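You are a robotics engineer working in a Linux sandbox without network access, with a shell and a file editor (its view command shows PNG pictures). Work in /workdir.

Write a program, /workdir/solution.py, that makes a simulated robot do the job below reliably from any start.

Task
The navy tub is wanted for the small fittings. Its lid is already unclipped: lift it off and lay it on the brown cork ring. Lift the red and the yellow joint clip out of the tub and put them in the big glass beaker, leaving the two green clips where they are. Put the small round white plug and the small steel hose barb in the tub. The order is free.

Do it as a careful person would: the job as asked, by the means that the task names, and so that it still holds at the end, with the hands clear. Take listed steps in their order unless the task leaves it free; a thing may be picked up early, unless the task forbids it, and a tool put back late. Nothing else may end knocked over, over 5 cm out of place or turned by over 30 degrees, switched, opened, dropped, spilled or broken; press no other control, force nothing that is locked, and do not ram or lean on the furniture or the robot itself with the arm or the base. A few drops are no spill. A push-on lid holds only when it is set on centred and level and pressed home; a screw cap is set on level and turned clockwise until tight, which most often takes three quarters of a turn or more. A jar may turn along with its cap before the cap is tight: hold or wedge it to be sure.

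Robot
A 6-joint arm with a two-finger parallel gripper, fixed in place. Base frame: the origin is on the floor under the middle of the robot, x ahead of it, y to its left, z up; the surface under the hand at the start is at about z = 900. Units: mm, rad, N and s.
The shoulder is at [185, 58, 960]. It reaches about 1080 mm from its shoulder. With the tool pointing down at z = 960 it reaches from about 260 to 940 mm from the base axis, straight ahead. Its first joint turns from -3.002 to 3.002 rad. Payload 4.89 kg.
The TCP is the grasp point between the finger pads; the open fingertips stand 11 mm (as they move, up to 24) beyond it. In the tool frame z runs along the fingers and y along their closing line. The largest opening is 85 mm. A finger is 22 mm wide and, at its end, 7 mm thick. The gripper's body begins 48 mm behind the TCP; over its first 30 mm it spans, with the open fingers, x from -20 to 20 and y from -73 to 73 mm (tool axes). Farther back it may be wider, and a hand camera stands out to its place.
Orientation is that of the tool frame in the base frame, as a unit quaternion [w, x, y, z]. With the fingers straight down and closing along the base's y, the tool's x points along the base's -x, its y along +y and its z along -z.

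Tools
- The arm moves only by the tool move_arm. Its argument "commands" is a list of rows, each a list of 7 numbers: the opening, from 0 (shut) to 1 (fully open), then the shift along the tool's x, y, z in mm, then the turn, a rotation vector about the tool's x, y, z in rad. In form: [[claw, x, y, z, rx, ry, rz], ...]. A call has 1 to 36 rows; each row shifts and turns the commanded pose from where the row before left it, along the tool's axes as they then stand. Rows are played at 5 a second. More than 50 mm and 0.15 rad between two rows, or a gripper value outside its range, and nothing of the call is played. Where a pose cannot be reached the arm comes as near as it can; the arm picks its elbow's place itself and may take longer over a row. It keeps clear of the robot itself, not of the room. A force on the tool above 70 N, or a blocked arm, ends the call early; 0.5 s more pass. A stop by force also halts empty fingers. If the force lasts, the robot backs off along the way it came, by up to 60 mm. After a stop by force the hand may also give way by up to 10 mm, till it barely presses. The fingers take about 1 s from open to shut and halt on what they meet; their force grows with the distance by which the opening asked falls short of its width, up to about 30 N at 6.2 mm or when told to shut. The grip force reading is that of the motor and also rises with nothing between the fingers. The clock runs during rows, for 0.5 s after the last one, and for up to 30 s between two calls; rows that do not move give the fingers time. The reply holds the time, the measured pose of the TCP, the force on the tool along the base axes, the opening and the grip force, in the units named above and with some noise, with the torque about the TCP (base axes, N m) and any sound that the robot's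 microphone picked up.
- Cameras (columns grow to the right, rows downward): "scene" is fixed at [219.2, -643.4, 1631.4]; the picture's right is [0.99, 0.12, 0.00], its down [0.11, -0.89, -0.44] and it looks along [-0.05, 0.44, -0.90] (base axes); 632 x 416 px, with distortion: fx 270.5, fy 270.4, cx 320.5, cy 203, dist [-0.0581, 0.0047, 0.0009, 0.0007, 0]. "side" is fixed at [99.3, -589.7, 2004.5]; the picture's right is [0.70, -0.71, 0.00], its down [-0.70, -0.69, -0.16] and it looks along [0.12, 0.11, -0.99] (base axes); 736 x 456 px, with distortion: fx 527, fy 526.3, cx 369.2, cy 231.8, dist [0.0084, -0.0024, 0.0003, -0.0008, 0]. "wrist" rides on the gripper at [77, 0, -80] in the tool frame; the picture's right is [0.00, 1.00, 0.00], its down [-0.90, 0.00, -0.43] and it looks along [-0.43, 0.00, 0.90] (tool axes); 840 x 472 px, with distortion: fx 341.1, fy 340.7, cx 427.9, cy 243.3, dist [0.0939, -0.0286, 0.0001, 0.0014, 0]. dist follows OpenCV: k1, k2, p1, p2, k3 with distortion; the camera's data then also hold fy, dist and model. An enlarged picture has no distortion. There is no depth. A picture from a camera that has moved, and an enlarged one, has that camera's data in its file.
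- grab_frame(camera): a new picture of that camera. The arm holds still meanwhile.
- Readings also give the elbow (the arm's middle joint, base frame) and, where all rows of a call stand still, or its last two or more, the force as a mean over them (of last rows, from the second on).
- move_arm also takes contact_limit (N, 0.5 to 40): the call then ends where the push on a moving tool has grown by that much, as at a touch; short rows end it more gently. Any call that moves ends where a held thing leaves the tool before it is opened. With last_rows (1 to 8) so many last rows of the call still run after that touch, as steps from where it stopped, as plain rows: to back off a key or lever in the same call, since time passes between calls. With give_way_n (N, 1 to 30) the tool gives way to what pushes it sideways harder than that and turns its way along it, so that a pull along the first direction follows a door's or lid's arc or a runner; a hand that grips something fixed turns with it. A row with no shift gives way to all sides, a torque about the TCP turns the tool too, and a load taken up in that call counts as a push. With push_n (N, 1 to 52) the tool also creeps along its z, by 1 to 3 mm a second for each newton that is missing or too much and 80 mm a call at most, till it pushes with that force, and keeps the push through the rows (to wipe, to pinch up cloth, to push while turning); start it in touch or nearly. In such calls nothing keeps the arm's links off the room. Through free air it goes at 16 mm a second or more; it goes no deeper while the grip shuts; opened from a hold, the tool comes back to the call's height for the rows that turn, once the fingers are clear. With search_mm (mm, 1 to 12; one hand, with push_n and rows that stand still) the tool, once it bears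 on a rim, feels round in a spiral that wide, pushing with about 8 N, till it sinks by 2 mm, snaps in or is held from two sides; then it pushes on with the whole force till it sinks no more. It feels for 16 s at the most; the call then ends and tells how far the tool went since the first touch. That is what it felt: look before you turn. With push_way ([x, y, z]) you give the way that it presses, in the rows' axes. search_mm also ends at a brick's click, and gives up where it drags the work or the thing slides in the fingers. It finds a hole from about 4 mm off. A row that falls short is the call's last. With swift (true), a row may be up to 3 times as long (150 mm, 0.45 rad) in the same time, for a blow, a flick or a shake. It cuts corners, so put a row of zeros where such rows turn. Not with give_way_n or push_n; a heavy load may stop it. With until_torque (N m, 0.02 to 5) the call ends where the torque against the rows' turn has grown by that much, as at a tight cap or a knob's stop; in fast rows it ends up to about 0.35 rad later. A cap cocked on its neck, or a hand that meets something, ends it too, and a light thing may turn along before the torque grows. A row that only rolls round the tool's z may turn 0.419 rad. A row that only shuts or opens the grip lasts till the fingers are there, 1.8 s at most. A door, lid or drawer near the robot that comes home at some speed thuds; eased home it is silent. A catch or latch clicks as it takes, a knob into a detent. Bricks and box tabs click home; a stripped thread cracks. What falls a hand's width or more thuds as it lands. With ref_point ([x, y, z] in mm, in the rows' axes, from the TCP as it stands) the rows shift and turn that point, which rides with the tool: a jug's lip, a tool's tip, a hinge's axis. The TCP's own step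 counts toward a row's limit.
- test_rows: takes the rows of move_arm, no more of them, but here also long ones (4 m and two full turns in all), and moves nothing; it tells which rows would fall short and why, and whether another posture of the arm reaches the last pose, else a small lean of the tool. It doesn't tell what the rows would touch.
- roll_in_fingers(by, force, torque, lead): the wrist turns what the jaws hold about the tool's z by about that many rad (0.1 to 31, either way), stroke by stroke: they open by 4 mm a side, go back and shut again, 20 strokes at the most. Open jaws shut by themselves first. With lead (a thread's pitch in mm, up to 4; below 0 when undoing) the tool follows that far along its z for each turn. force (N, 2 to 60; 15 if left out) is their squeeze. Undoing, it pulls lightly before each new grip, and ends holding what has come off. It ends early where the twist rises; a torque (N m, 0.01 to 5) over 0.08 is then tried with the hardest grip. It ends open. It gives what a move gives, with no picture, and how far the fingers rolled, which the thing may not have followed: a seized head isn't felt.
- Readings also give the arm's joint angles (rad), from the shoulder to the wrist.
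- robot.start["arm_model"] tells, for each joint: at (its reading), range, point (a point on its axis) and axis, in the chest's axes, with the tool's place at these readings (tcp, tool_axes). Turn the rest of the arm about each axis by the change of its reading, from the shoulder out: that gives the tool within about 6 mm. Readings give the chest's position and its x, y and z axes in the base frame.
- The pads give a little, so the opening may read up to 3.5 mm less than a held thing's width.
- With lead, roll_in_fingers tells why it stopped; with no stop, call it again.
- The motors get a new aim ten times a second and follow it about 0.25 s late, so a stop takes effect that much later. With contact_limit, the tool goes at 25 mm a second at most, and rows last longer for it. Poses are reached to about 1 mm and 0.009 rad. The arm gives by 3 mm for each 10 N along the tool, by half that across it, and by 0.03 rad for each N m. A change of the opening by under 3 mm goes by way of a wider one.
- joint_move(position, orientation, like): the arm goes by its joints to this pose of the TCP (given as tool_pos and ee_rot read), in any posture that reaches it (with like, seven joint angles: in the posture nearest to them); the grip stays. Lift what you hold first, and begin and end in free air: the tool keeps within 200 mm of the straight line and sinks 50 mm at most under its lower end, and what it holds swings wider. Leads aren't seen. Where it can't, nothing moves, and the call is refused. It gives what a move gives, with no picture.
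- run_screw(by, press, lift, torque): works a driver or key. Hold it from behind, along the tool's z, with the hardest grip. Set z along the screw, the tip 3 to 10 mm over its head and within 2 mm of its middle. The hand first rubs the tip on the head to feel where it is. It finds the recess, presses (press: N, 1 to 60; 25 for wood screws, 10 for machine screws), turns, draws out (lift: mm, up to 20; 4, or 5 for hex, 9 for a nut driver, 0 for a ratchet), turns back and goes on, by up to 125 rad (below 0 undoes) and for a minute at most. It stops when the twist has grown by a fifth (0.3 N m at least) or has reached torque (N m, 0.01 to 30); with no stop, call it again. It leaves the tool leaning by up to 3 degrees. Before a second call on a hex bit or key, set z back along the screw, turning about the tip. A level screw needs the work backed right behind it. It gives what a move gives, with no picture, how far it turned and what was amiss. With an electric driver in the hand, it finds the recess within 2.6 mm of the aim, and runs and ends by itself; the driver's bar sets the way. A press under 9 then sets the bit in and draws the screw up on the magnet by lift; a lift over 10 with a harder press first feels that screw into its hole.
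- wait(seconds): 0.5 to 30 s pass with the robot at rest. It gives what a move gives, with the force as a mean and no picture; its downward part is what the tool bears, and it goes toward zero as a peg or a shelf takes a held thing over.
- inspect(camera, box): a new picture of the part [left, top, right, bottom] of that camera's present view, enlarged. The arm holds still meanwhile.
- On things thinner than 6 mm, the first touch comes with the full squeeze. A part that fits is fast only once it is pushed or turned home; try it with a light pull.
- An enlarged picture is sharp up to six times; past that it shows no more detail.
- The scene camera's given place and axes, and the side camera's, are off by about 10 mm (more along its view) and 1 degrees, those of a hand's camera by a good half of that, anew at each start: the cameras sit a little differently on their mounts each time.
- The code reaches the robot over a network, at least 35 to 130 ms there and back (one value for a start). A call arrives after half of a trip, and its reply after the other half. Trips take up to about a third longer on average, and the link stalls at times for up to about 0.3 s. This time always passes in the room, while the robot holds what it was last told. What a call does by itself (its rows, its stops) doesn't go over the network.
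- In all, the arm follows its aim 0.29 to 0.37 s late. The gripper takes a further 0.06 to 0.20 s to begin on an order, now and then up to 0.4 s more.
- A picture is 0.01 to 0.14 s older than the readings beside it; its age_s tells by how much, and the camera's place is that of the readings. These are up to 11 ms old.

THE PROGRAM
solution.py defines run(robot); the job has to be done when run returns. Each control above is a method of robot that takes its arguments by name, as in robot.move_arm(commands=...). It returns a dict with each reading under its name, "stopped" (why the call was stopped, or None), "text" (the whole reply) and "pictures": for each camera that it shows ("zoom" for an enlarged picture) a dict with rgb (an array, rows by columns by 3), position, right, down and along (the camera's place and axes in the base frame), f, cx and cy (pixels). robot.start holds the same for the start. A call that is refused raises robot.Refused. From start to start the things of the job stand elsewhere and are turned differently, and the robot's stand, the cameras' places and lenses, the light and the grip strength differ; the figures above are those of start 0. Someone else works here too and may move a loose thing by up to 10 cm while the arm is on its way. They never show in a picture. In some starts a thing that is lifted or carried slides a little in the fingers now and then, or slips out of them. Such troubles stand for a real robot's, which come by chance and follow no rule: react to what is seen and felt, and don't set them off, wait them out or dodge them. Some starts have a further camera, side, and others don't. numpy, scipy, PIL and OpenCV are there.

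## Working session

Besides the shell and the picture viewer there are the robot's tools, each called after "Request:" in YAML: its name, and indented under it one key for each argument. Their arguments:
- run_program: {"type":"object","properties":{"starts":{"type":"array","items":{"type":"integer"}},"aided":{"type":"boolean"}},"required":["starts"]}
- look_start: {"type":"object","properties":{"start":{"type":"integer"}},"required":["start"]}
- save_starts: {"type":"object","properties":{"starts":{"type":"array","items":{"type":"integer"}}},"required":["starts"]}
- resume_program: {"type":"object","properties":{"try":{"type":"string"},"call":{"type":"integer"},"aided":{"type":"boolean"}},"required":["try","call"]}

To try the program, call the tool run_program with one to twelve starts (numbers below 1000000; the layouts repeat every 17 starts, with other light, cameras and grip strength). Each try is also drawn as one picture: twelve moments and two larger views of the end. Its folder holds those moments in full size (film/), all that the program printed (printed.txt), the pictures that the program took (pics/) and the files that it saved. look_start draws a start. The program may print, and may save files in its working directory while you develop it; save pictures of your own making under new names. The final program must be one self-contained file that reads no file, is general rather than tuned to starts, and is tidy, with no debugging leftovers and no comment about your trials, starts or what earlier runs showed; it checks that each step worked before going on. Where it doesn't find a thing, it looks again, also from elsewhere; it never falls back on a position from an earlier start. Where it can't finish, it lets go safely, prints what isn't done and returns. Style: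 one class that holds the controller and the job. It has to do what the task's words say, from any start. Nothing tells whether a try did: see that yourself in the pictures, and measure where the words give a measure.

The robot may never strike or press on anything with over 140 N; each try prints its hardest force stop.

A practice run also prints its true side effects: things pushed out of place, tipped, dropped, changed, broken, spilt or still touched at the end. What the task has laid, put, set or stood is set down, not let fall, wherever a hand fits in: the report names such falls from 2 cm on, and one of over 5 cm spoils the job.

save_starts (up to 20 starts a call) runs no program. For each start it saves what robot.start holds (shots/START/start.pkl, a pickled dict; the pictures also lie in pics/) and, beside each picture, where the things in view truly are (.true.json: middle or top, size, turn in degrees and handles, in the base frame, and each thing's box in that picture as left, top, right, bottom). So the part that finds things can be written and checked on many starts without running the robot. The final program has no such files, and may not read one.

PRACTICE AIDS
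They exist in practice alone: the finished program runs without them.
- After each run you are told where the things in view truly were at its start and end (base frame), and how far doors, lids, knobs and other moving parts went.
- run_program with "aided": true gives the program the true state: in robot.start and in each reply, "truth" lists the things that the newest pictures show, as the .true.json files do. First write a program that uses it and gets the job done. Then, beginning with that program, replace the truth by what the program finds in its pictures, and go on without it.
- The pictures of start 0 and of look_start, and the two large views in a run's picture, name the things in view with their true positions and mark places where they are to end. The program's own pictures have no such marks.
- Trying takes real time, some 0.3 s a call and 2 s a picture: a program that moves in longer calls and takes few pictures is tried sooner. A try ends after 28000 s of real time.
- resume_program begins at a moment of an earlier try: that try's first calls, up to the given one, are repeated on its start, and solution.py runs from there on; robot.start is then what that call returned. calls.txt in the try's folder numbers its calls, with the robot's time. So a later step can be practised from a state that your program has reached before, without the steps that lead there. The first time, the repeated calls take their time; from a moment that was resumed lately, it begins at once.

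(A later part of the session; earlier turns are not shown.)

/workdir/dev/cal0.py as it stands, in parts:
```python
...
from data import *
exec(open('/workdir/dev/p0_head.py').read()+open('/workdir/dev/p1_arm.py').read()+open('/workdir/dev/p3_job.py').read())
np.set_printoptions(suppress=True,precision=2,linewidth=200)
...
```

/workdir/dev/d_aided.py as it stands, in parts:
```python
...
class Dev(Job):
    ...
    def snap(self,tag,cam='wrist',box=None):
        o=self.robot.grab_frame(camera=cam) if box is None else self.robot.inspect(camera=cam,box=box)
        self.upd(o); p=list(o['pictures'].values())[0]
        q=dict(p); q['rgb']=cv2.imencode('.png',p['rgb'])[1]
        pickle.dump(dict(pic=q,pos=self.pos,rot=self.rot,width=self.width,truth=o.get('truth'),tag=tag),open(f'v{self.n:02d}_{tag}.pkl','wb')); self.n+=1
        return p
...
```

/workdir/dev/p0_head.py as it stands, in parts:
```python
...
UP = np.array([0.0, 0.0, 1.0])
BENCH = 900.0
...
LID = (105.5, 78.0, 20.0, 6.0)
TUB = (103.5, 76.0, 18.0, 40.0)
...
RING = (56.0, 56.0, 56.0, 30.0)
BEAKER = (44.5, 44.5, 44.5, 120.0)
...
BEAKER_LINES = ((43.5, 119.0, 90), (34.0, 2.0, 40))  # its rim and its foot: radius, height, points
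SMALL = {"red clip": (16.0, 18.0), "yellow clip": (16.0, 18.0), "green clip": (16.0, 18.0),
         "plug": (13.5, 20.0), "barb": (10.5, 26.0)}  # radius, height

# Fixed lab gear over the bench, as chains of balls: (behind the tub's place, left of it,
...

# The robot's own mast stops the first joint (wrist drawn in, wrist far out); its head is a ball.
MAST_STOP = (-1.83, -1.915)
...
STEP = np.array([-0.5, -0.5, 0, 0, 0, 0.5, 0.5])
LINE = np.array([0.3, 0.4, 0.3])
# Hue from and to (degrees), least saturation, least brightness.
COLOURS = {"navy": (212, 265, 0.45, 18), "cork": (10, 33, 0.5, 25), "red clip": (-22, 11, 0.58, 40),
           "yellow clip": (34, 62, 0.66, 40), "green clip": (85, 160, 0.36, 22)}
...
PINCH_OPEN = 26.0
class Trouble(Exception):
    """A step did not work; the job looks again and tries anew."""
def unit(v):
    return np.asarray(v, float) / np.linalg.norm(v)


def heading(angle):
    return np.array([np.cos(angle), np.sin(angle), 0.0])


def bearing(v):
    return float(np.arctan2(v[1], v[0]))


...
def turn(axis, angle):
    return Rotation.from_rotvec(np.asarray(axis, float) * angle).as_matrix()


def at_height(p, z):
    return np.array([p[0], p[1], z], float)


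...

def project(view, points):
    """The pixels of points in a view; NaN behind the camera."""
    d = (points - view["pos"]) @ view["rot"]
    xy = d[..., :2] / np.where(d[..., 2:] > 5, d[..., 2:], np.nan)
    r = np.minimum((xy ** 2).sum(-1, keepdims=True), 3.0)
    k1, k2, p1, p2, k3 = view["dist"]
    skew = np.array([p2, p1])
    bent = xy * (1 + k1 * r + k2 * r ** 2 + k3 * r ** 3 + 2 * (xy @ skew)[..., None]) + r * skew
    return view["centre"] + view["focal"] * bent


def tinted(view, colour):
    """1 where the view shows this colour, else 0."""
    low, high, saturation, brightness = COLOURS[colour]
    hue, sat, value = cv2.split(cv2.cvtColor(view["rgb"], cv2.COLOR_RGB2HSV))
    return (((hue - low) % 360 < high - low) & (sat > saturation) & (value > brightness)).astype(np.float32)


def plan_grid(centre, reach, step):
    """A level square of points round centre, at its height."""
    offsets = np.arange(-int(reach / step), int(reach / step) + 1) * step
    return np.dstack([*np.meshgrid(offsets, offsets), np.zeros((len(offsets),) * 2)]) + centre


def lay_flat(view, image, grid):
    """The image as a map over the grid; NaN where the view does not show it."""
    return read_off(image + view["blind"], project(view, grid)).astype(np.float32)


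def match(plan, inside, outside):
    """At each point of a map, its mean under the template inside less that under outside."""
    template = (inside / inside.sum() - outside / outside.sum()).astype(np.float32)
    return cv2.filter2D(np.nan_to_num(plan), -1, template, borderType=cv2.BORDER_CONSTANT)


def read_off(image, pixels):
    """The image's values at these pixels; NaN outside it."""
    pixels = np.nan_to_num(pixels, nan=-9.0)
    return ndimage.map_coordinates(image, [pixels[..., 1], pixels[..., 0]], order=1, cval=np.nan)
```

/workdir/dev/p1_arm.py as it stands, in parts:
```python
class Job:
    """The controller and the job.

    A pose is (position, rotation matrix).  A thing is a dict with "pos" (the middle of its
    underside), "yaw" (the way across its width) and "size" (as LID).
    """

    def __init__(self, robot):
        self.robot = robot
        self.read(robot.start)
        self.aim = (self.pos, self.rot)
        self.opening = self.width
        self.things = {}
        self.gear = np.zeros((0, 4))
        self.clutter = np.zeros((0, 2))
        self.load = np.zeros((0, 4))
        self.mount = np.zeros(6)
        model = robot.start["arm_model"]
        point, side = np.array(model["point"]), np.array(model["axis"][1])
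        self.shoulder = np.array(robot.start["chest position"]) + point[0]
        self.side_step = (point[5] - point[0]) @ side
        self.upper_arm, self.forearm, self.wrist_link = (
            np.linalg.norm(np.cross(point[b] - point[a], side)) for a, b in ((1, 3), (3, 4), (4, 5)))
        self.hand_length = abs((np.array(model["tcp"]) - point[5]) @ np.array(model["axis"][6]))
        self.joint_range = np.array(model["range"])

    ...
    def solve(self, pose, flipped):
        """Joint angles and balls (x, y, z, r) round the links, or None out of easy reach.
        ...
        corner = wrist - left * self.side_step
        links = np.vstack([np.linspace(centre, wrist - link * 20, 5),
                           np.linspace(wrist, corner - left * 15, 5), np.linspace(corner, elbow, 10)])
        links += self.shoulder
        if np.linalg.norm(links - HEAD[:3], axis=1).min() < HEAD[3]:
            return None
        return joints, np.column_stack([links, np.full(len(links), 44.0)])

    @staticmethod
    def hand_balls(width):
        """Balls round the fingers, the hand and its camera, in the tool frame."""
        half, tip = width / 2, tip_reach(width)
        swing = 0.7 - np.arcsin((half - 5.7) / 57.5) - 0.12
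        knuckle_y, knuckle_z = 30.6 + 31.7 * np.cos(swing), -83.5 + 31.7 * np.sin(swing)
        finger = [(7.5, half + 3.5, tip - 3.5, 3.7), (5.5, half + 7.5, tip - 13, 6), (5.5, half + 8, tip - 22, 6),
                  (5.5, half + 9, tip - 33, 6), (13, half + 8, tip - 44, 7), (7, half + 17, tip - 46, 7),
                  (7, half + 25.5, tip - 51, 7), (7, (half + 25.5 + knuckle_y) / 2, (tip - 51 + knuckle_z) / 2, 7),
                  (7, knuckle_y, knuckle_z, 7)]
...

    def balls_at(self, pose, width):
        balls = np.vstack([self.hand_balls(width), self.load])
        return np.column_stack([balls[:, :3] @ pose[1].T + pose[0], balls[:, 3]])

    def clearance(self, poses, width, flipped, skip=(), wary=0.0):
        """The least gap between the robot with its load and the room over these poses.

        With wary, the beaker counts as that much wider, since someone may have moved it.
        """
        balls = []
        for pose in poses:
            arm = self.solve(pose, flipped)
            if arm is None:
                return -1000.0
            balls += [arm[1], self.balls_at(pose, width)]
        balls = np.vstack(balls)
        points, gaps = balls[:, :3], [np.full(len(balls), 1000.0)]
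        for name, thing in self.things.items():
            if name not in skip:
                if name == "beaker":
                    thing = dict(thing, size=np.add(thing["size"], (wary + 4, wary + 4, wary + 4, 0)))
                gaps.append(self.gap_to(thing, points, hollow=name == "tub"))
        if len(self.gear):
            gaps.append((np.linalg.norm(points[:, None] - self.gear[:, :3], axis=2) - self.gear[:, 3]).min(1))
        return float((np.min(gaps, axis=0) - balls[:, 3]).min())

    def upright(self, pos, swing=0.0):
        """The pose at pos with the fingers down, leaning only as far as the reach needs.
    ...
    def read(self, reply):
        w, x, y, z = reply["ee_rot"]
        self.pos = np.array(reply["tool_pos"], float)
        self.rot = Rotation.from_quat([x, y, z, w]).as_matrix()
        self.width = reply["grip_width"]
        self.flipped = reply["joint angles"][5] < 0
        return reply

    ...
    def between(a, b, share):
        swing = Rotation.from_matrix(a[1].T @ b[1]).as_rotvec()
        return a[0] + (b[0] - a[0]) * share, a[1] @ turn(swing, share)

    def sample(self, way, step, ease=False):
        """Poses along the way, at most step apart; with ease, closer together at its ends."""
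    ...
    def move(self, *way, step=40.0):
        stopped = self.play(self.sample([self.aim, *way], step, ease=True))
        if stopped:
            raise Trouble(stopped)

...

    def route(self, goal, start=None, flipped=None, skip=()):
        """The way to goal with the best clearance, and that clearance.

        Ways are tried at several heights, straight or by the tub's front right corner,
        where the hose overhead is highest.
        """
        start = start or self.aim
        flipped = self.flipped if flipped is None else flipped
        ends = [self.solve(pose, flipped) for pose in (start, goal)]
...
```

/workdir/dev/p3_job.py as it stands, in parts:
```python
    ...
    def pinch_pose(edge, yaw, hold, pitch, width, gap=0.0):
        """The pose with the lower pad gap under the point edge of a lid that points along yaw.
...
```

```bash
cd /workdir/dev && mkdir -p old && cp p?_*.py d_aided.py old/ && cat > p2_see.py <<'E'

    # ------------------------------------------------------------------ pictures

    def view_of(self, picture, on_hand=True):
        """A view: the picture, its camera's corrected pose, and where the fingers hide the room."""
        rot = np.column_stack([picture["right"], picture["down"], picture["along"]])
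        pos = np.array(picture["position"], float)
        rgb = cv2.GaussianBlur(picture["rgb"].astype(np.float32), (0, 0), 0.7)
        view = {"rgb": rgb, "pos": pos, "rot": rot, "given": (pos, rot), "hand": (self.pos, self.rot),
                "centre": np.array([picture["cx"], picture["cy"]]), "dist": picture.get("dist", np.zeros(5)),
                "focal": np.array([picture["f"], picture.get("fy", picture["f"])])}
        hidden = np.zeros(rgb.shape[:2], np.uint8)
        if on_hand:
            view = self.remount(view, self.mount)
            balls = self.balls_at(view["hand"], self.width)
            depths = (balls[:, :3] - view["pos"]) @ view["rot"][:, 2]
            for pixel, radius, depth in zip(project(view, balls[:, :3]), balls[:, 3], depths):
                if depth > 25 and radius < 20:
                    size = int((radius + 4) * view["focal"][0] / depth)
                    cv2.circle(hidden, tuple(int(v) for v in pixel), size, 1, -1)
        view["blind"] = np.where(hidden, np.nan, 0).astype(np.float32)
        grey = rgb.mean(2)
        closed = cv2.morphologyEx(grey, cv2.MORPH_CLOSE, disc(5))
        view["dark lines"] = cv2.GaussianBlur(100 * (closed - grey) / (closed + 30), (0, 0), 1.0) + view["blind"]
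        view["not navy"] = rgb[..., 0] - rgb[..., 2] + view["blind"]
        view["not cork"] = 40 * np.log(rgb[..., 1:].mean(2) + 8) + view["blind"]
        return view

    def look(self, at=None):
        """A new view from the hand; with at, enlarged round that point."""
        view = self.view_of(self.robot.grab_frame(camera="wrist")["pictures"]["wrist"])
        if at is None:
            return view
        height, width = view["blind"].shape
        u, v = np.clip(np.nan_to_num(project(view, at)), (140, 80), (width - 141, height - 81)).astype(int).tolist()
        reply = self.robot.inspect(camera="wrist", box=[u - 140, v - 80, u + 140, v + 80])
        return self.view_of(reply["pictures"]["zoom"])

    @staticmethod
    def remount(view, mount):
        """The view with its camera off the given place by mount: a shift and a turn in the tool's axes."""
        axes, (pos, rot) = view["hand"][1], view["given"]
        return dict(view, pos=pos + axes @ mount[:3], rot=turn(axes @ mount[3:], 1.0) @ rot)

    @staticmethod
    def fit(trace, guess, spread, reaches, kernel=STEP):
        """Moves a model till its outline lies on edges in the pictures.

        trace(params) gives for each picture an image, a view, outline points and points just
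        outside them.  Returns the params, and the edge's strength at each outline point in sight.
        """
        def search(params, reach):
            steps = np.arange(-2 * reach - len(kernel) // 2, 2 * reach + len(kernel) // 2 + 1) / 2
            found = []
            for image, view, points, outer in trace(params):
                pixels = project(view, points)
                along = np.gradient(pixels, axis=0)
                normals = np.column_stack([along[:, 1], -along[:, 0]]) / (np.hypot(*along.T)[:, None] + 1e-9)
                normals *= np.sign(((project(view, outer) - pixels) * normals).sum(1))[:, None]
                profile = read_off(image, pixels[:, None] + normals[:, None] * steps[:, None])
                rise = np.lib.stride_tricks.sliding_window_view(profile, len(kernel), axis=1) @ kernel
                seen = np.isfinite(rise[:, 2 * reach])
                rise = np.nan_to_num(rise, nan=-1e3)
                offsets = rise.argmax(1) / 2 - reach
                found.append(np.column_stack([pixels + normals * offsets[:, None], normals, rise.max(1), seen]))
            return np.vstack(found)

        params, spread = np.array(guess, float), np.array(spread, float)
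        for reach in reaches:
            found = search(params, reach)
            use = (found[:, 5] > 0) & (found[:, 4] > 2)
            if use.sum() < 12:
                break
            edges = found[use]
            weights = np.minimum(edges[:, 4] / np.median(edges[:, 4]), 1.0)

            def misfit(p, scale=0.5 + reach * 0.15):
                pixels = np.vstack([project(view, points) for _, view, points, _ in trace(p)])[use]
                off = np.nan_to_num(((pixels - edges[:, :2]) * edges[:, 2:4]).sum(1)) / scale
                return np.concatenate([weights * np.sign(off) * np.sqrt(np.log1p(off ** 2)), (p - guess) / spread])

            params = optimize.least_squares(misfit, params, x_scale=spread, max_nfev=12).x
        found = search(params, 2)
        return params, found[found[:, 5] > 0, 4]

    def calibrate(self, views, things=()):
        """Finds how the camera sits on the hand, and returns the views corrected for it.

        The open fingers stay put in all the views, and the things stay put on the bench.
        """
        backdrop = np.max([view["rgb"].mean(2) for view in views], axis=0)
        place = np.mean([(view["given"][0] - view["hand"][0]) @ view["hand"][1] for view in views], axis=0)
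        axes = Rotation.from_matrix([view["hand"][1].T @ view["given"][1] for view in views]).mean().as_matrix()
        on_hand = dict(views[0], hand=(np.zeros(3), np.eye(3)), given=(place, axes))
        fingers = [(np.linspace(a, b, count) * (1, side, 1), np.multiply(out, (1, side, 1)))
                   for a, b, out, count in FINGER_EDGES for side in (1, -1)]

        def trace(params):
            mount, places = params[:6], params[6:].reshape(-1, 3)
            parts = [(backdrop, self.remount(on_hand, mount), points, points + out) for points, out in fingers]
            return parts + [part for thing, place in zip(things, places) for view in views
                            for part in self.contours(placed(thing, place), self.remount(view, mount))]

        guess = np.concatenate([self.mount] + [[*thing["pos"][:2], thing["yaw"]] for thing in things])
        params, strength = self.fit(trace, guess, [5.0] * 3 + [0.008] * 3 + [20, 20, 0.2] * len(things),
                                    (8, 4, 2) if things else (45, 25, 10, 4, 2))
        if np.mean(strength > 7) < 0.7:
            raise Trouble("the camera does not show the fingers where they should be")
        self.mount = params[:6]
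        return [self.remount(view, self.mount) for view in views]

    # ------------------------------------------------------------------ finding the big things

    @staticmethod
    def contours(thing, view):
        """Where a view should show a big thing's edges: image, view, points, and points just outside."""
        size = thing["size"]
        if size == BEAKER:
            circles = [(outline((r, r, r, 0), count), thing["pos"] + UP * z) for r, z, count in BEAKER_LINES]
            return [(view["dark lines"], view, middle + circle, middle + circle * 1.1) for circle, middle in circles]
        points = outline(size, 100) @ turn(UP, thing["yaw"]).T + thing["pos"]
        normals = np.cross(np.roll(points, -1, axis=0) - np.roll(points, 1, axis=0), UP)
        far = ((view["pos"] - points) * normals).sum(1) < 0
        points[far, 2] += size[3]
        if size == TUB:  # its foot is lost in its reflection
            normals[~far] = np.nan
        if size == LID:  # its back edge is lost against the tub
            normals[(points - thing["pos"]) @ heading(thing["yaw"]) > LID[1] - 25] = np.nan
        return [(view["not cork" if size == RING else "not navy"], view, points, points + normals * 0.1)]

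    def refine(self, views, thing):
        """The thing fitted to the edges in the views, with the share of its outline that shows."""
        def trace(place):
            return [part for view in views for part in self.contours(placed(thing, place), view)]

        scale = max(view["focal"][0] / np.linalg.norm(thing["pos"] - view["pos"]) for view in views)
        kernel, least = (LINE, 4) if thing["size"] == BEAKER else (STEP, 6)
        place, strength = self.fit(trace, [*thing["pos"][:2], thing["yaw"]], [20, 20, 0.2],
                                   [max(int(mm * scale), 2) for mm in (14, 7, 3, 1.5)], kernel)
        return dict(placed(thing, place), share=np.sum(strength > least) / max(len(strength), 40))

    @staticmethod
    def coloured(views, thing, colour):
        """The share of a band round the thing's top that shows its colour."""
        band = outline(np.subtract(thing["size"], 10), 40) @ turn(UP, thing["yaw"]).T
        band += thing["pos"] + UP * thing["size"][3]
        tint = np.concatenate([read_off(tinted(view, colour) + view["blind"], project(view, band)) for view in views])
        return np.sum(tint > 0.5) / max(np.isfinite(tint).sum(), 15)

    def search_box(self, views, colour, thing, reach, avoid=None):
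        """The thing shifted, and turned by up to 45 degrees, to where a patch of its colour fits it best."""
        size = thing["size"]
        grid, cells = plan_grid(thing["pos"] + UP * size[3], reach + 130, 5.0), plan_grid(np.zeros(3), 150, 5.0)
        plan = sum(np.nan_to_num(lay_flat(view, tinted(view, colour), grid) - 0.3) for view in views)
        if avoid is not None:
            plan[gap_aside(avoid, grid) < 0] = 0
        allowed, best = np.linalg.norm(grid[..., :2] - thing["pos"][:2], axis=2) <= reach, (-np.inf, thing)
        for yaw in thing["yaw"] + np.radians([0] if size[2] == size[0] else range(-45, 46, 5)):
            gap = gap_aside(thing_at(np.zeros(3), size, yaw), cells)
            inside = (gap < 0) & (gap > (-24 if size == RING else -np.inf))
            score = np.where(allowed, mean_under(plan, inside) - mean_under(plan, (gap > 4) & (gap < 24)), -np.inf)
            if score.max() > best[0]:
                best = (score.max(), thing_at(peak(grid, score) - UP * size[3], size, yaw))
        return best[1]

    def find_navy(self, views, thing, reach, avoid=None):
        """The lid or the tub round its former place, or None."""
        found = self.refine(views, thing)
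        for swing in (0, np.pi / 2):
            if found["share"] < 0.75:
                start = self.search_box(views, "navy", dict(thing, yaw=thing["yaw"] + swing), reach, avoid)
                found = max(found, self.refine(views, start), key=lambda fitted: fitted["share"])
        return found if found["share"] > 0.5 else None

    def find_ring(self, views, near, reach):
        """The cork ring within reach of a place, or None."""
        start = thing_at(at_height(near, BENCH), RING)
        fits = [self.refine(views, guess) for guess in (start, self.search_box(views, "cork", start, reach))]
        found = max(fits, key=lambda fitted: fitted["share"])
        return found if found["share"] > 0.35 and self.coloured(views, found, "cork") > 0.65 else None

    def find_beaker(self, views, near, reach):
        """The beaker within reach of a place, by the thin dark circles of its rim and foot, or None."""
        grid, radii, score = plan_grid(at_height(near, BENCH), reach + 60, 2.5), plan_radii(60, 2.5), 0
        for view in views:
            circles = 0
            for radius, height, _ in BEAKER_LINES:
                plan = lay_flat(view, np.clip(view["dark lines"] - 2, 0, 10), grid + UP * height)
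                off = abs(radii - radius)
                circles = circles + mean_under(plan, off < 2) - mean_under(plan, abs(off - 8) < 2)
            score = score + cv2.dilate(circles, np.ones((3, 3)))
        score[np.linalg.norm(grid[..., :2] - near[:2], axis=2) > reach] = -np.inf
        for name in {"lid", "tub", "ring"} & set(self.things):
            score[gap_aside(self.things[name], grid) < 25] = -np.inf
        found = self.refine(views, thing_at(peak(grid, score), BEAKER))
        return found if found["share"] > 0.5 else None

    # ------------------------------------------------------------------ finding the small things

    @staticmethod
    def find_clips(view, colour, grid, allowed):
        """The places of the clips of one colour that lie on the allowed part of a grid of 1 mm."""
        plan = (lay_flat(view, tinted(view, colour), grid + UP * CLIP[3] / 2) > 0.5) & allowed
        places = []
        for _ in range(2 if colour == "green clip" else 1):
            near = np.linalg.norm(grid - peak(grid, mean_under(plan, disc(20))), axis=2) < 26
            if (plan & near).sum() > 70:
                middle, _ = cv2.minEnclosingCircle(grid[plan & near][:, :2].astype(np.float32))
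                places.append(at_height(middle, grid[0, 0, 2]))
            plan &= ~near
        return places

    @staticmethod
    def find_fittings(view, grid, allowed):
        """How well, and where, the plug and the barb show on the allowed part of a grid of 0.5 mm.

        The plug is a smooth disc with a sharp far edge; the barb is full of glints and dark lines.
        """
        clips = cv2.dilate(sum(tinted(view, colour) for colour in (*CLIPS, "green clip")), disc(7))
        image = np.where(clips > 0, np.nan, np.log(view["rgb"].mean(2) + 30))
        dy, dx = np.gradient(cv2.GaussianBlur(lay_flat(view, image, grid + UP * 16), (0, 0), 0.8), 0.5)
        slope = np.nan_to_num(dx + 1j * dy)
        lines, busy = slope ** 2 / (abs(slope) ** 2 + 0.03 ** 2), abs(slope) ** 2 / (abs(slope) ** 2 + 0.12 ** 2)
        cells, radii = plan_grid(np.zeros(3), 22, 0.5), plan_radii(22, 0.5)
        away = (grid.mean((0, 1)) - view["pos"]) * (1, 1, 0)
        rim = (abs(radii - PLUG[0]) < 0.8) & (cells @ unit(away) > -5)
        ways = rim * np.exp(2j * np.arctan2(cells[..., 1], cells[..., 0])) / rim.sum()
        inner = mean_under(busy, radii < 8)
        scores = {"plug": correlate(lines.real, ways.real) + correlate(lines.imag, ways.imag) - inner / 2,
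                  "barb": inner - mean_under(busy, (radii > 16) & (radii < 22))}
        return {name: ((score * allowed).max(), peak(grid, score * allowed)) for name, score in scores.items()}

    def map_bench(self, views):
        """Notes the small things that stand alone on the bench or the lid as spots, and all else as clutter."""
        grid = self.on_bench(plan_grid(np.array([-200.0, -150.0, 0.0]), 400, 2.0))
        lid = self.things["lid"]
        grid[gap_aside(lid, grid) < 0, 2] = lid["pos"][2] + LID[3]
        maps = []
        for view in views:
            levels = np.log(view["rgb"] + 30)
            slope = np.sqrt((cv2.Sobel(levels, -1, 1, 0) ** 2 + cv2.Sobel(levels, -1, 0, 1) ** 2).mean(2)) / 8
            plan = lay_flat(view, cv2.GaussianBlur(slope, (0, 0), 1.5), grid + UP * 10)
            rays = view["pos"] - grid - UP * 10
            for name in ("lid", "tub", "ring"):
                thing = self.things[name]
                for height in thing["pos"][2] + np.array([0, 0.5, 1]) * thing["size"][3]:
                    crossing = grid + rays * ((height - grid[..., 2] - 10) / rays[..., 2])[..., None]
                    plan[(gap_aside(thing, crossing) < 6) & (grid[..., 2] == BENCH)] = np.nan
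            maps.append(np.where(np.linalg.norm(rays, axis=2) < 750, plan, np.nan))
        edges = np.where(np.isfinite(maps).sum(0) > 1, np.fmin.reduce(maps), 0)
        edges[(abs(gap_aside(lid, grid)) < 8) | (gap_aside(self.things["beaker"], grid) < 4)] = 0
        solid = ndimage.binary_opening(ndimage.binary_fill_holes(ndimage.binary_closing(edges > 0.018, disc(2))), disc(3))
        labels, count = ndimage.label(solid)
        spots, clutter = [], [np.zeros((0, 3))]
        for patch in (labels == label for label in range(1, count + 1)):
            middle, radius = cv2.minEnclosingCircle(grid[patch][:, :2].astype(np.float32))
            if 8 < radius < 30:
                spots.append((edges[patch].mean() * min(patch.sum() * 4 / radius ** 2, 2.5), grid[patch].mean(0)))
            else:
                clutter.append(grid[patch & (edges > 0.03)][::8])
        self.clutter = np.vstack(clutter)[:, :2]
        self.things = {name: thing for name, thing in self.things.items() if not name.startswith("spot")}
        for number, (_, place) in enumerate(sorted(spots, key=lambda spot: -spot[0])[:6]):
            self.things[f"spot {number}"] = thing_at(place, SPOT)
E
python - <<'E'
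import re
p='p0_head.py'; s=open(p).read()
s=s.replace('''SMALL = {"red clip": (16.0, 18.0), "yellow clip": (16.0, 18.0), "green clip": (16.0, 18.0),
         "plug": (13.5, 20.0), "barb": (10.5, 26.0)}  # radius, height
''','''CLIP = (16.5, 16.5, 16.5, 18.0)
PLUG = (13.3, 13.3, 13.3, 20.0)
BARB = (11.0, 11.0, 11.0, 26.0)
SPOT = (14.0, 14.0, 14.0, 26.0)  # a small thing that has not been seen from near yet

CLIPS = ("red clip", "yellow clip")
FITTINGS = {"plug": PLUG, "barb": BARB}
''')
s=s.replace('"cork": (10, 33, 0.5, 25)','"cork": (2, 33, 0.5, 10)')
s=s[:s.index('def match(')]+'''def plan_radii(reach, step):
    return np.linalg.norm(plan_grid(np.zeros(3), reach, step), axis=2)


def disc(radius):
    return (plan_radii(radius, 1.0) <= radius + 0.3).astype(np.uint8)


def correlate(plan, template):
    return cv2.filter2D(np.nan_to_num(plan).astype(np.float32), -1, template.astype(np.float32),
                        borderType=cv2.BORDER_CONSTANT)


def mean_under(plan, template):
    """At each point of a map, its mean under a template laid there."""
    return correlate(plan, template / template.sum())


def peak(grid, score):
    return grid.reshape(-1, 3)[score.argmax()]


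'''+s[s.index('def read_off('):]
s=s.replace('''def project(''','''def thing_at(pos, size, yaw=0.0):
    """A thing: the middle of its underside, its size, and the way across its width."""
    return {"pos": pos, "size": size, "yaw": yaw}


def placed(thing, place):
    """The thing at another place (x, y, yaw) of the same height."""
    return thing_at(at_height(place, thing["pos"][2]), thing["size"], place[2])


def outline(size, count):
    """Points round a rounded box, with x across its width and y along its length."""
    length, width, corner, _ = size
    angles = np.linspace(0, np.pi / 2, 9)
    arcs = [np.column_stack([np.cos(angles + k * np.pi / 2), np.sin(angles + k * np.pi / 2)]) * corner
            + np.array([width - corner, length - corner]) * signs
            for k, signs in enumerate(((1, 1), (-1, 1), (-1, -1), (1, -1)))]
    loop = np.vstack(arcs + [arcs[0][:1]])
    marks = np.concatenate([[0], np.cumsum(np.linalg.norm(np.diff(loop, axis=0), axis=1))])
    spots = np.linspace(0, marks[-1], count, endpoint=False)
    return np.column_stack([np.interp(spots, marks, loop[:, 0]), np.interp(spots, marks, loop[:, 1]), spots * 0])


def gap_aside(thing, points):
    """Level distances from points to a thing's outline; below zero inside it."""
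    length, width, corner, _ = thing["size"]
    d = points - thing["pos"]
    x = np.abs(d @ heading(thing["yaw"] + np.pi / 2)) - length + corner
    y = np.abs(d @ heading(thing["yaw"])) - width + corner
    return np.hypot(np.maximum(x, 0), np.maximum(y, 0)) + np.minimum(np.maximum(x, y), 0) - corner


def gap_to(thing, points, hollow=False):
    """Distances from points to an upright thing, or to its walls alone."""
    flat, height = gap_aside(thing, points), points[:, 2] - thing["pos"][2]
    if hollow:
        flat = np.abs(flat + 1.5) - 1.5
    over = np.maximum(height - thing["size"][3], -height)
    return np.hypot(np.maximum(flat, 0), np.maximum(over, 0)) + np.minimum(np.maximum(flat, over), 0)


def project(''')
s=s.replace('''# The robot's own mast''','''# Where the hand stands to look over the bench: behind the tub's place, left of it, height, facing.
STATIONS = ((-490, 150, 300, -0.7), (-360, 100, 230, 0.1), (-490, -100, 320, 0.0), (-360, -290, 230, -0.25),
            (-440, -330, 270, 0.6))

# The robot's own mast''')
open(p,'w').write(s)
p='p1_arm.py'; s=open(p).read()
a=s.index('    @staticmethod\n    def gap_aside'); b=s.index('    def balls_at')
s=s[:a]+s[b:]
s=s.replace('self.gap_to(','gap_to(')
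s=s.replace('''    A pose is (position, rotation matrix).  A thing is a dict with "pos" (the middle of its
    underside), "yaw" (the way across its width) and "size" (as LID).
''','''    A pose is (position, rotation matrix).  The things are kept by name, as they were last seen.
''')
s=s.replace('''        self.things = {}
''','''        self.things = {}
        self.site = None
''')
s=s.replace('''        self.mount = np.zeros(6)
''','''        self.mount = np.zeros(6)
        self.calibrated = False
        self.camera = (robot.start["pictures"]["wrist"]["position"] - self.pos) @ self.rot
''')
a=s.index('    def route('); 
s=s[:a]+'''    def route(self, goal):
        """The way to goal with the best clearance, and that clearance.

        Ways are tried at several heights, straight or by the tub's front right corner,
        where the hose overhead is highest.
        """
        start, width = self.aim, max(self.width, self.opening)
        ends = [self.solve(pose, self.flipped) for pose in (start, goal)]
        middle, half = self.between(start, goal, 0.5)
        options = []
        for via in (middle, self.on_bench(GATE)):
            for height in BENCH + np.array([90.0, 140.0, 185.0]):
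                pos, rot = at_height(via, max(height, via[2])), half
                if not self.flipped and all(ends):
                    try:
                        rot = self.upright(pos)[1]
                    except Trouble:
                        continue
                    roll = (ends[0][0][6] + ends[1][0][6]) / 2 - self.solve((pos, rot), False)[0][6]
                    rot = rot @ turn(UP, roll)
                first, last = ((at_height(p, max(p[2], height)), r) for p, r in (start, goal))
                for way in ([(pos, rot), goal], [first, (pos, rot), goal], [(pos, rot), last, goal],
                            [first, (pos, rot), last, goal]):
                    length = sum(np.linalg.norm(b[0] - a[0]) for a, b in zip([start] + way, way))
                    options.append((length + height, way))
        best = (-np.inf, [goal], -np.inf)
        for _, way in sorted(options, key=lambda option: option[0]):
            poses, awkward = self.sample([start] + way, 30.0), 0
            while not ends[0] and awkward < len(poses) - 1 and not self.solve(poses[awkward], self.flipped):
                awkward += 1
            gap = self.clearance(poses[awkward:], width, self.flipped)
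            score = min(gap, 18.0) - 3 * awkward
            if score > best[0] - 4:
                score += 4 * (self.clearance(poses[awkward:], width, self.flipped, wary=100.0) > min(gap, 8.0) - 1)
            if score > best[0] + 0.5:
                best = (score, way, gap)
            if score >= 22:
                break
        return best[1:]

    def travel(self, goal, step=40.0):
        way, gap = self.route(goal)
        here = self.clearance([self.aim], max(self.width, self.opening), self.flipped)
        if gap < np.clip(here - 1, -30, 0):
            raise Trouble("there is no free way")
        self.move(*way, step=step)

    def open_air(self, flipped):
        """A pose high over the bench's front, where the wrist has room to turn over."""
        yaw = bearing(self.on_bench(GATE) - self.shoulder)
        if not flipped:
            return self.upright(at_height(self.shoulder + heading(yaw) * 420, BENCH + 300))
        edge = at_height(self.shoulder + heading(yaw) * 560, BENCH + 260)
        return self.pinch_pose(edge, yaw, (0, 0, 1), np.radians(25), PINCH_OPEN)

    def take_posture(self, flipped):
        """Flips the wrist over or back, by the joints and in the open."""
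        if self.flipped == flipped:
            return
        self.travel(self.open_air(self.flipped))
        pose = self.open_air(flipped)
        x, y, z, w = Rotation.from_matrix(pose[1]).as_quat()
        stopped = self.read(self.robot.joint_move(
            position=pose[0].tolist(), orientation=[float(v) for v in (w, x, y, z)],
            like=self.solve(pose, flipped)[0].tolist()))["stopped"]
        self.aim = (self.pos, self.rot) if stopped else pose
        if stopped or self.flipped != flipped:
            raise Trouble("the wrist did not turn over")
'''
open(p,'w').write(s)
s=open('p0_head.py').read()
s=s.replace('''# Where the hand stands''','''GATE = (-90, -110, 0)  # the hose is high over this place

# Where the hand stands''').replace('150)))\n\nGATE','150)))\nGATE')
open('p0_head.py','w').write(s)
E
grep -n 'GATE' p0_head.py
```

```text
36:GATE = (-90, -110, 0)  # the hose is high over this place
```

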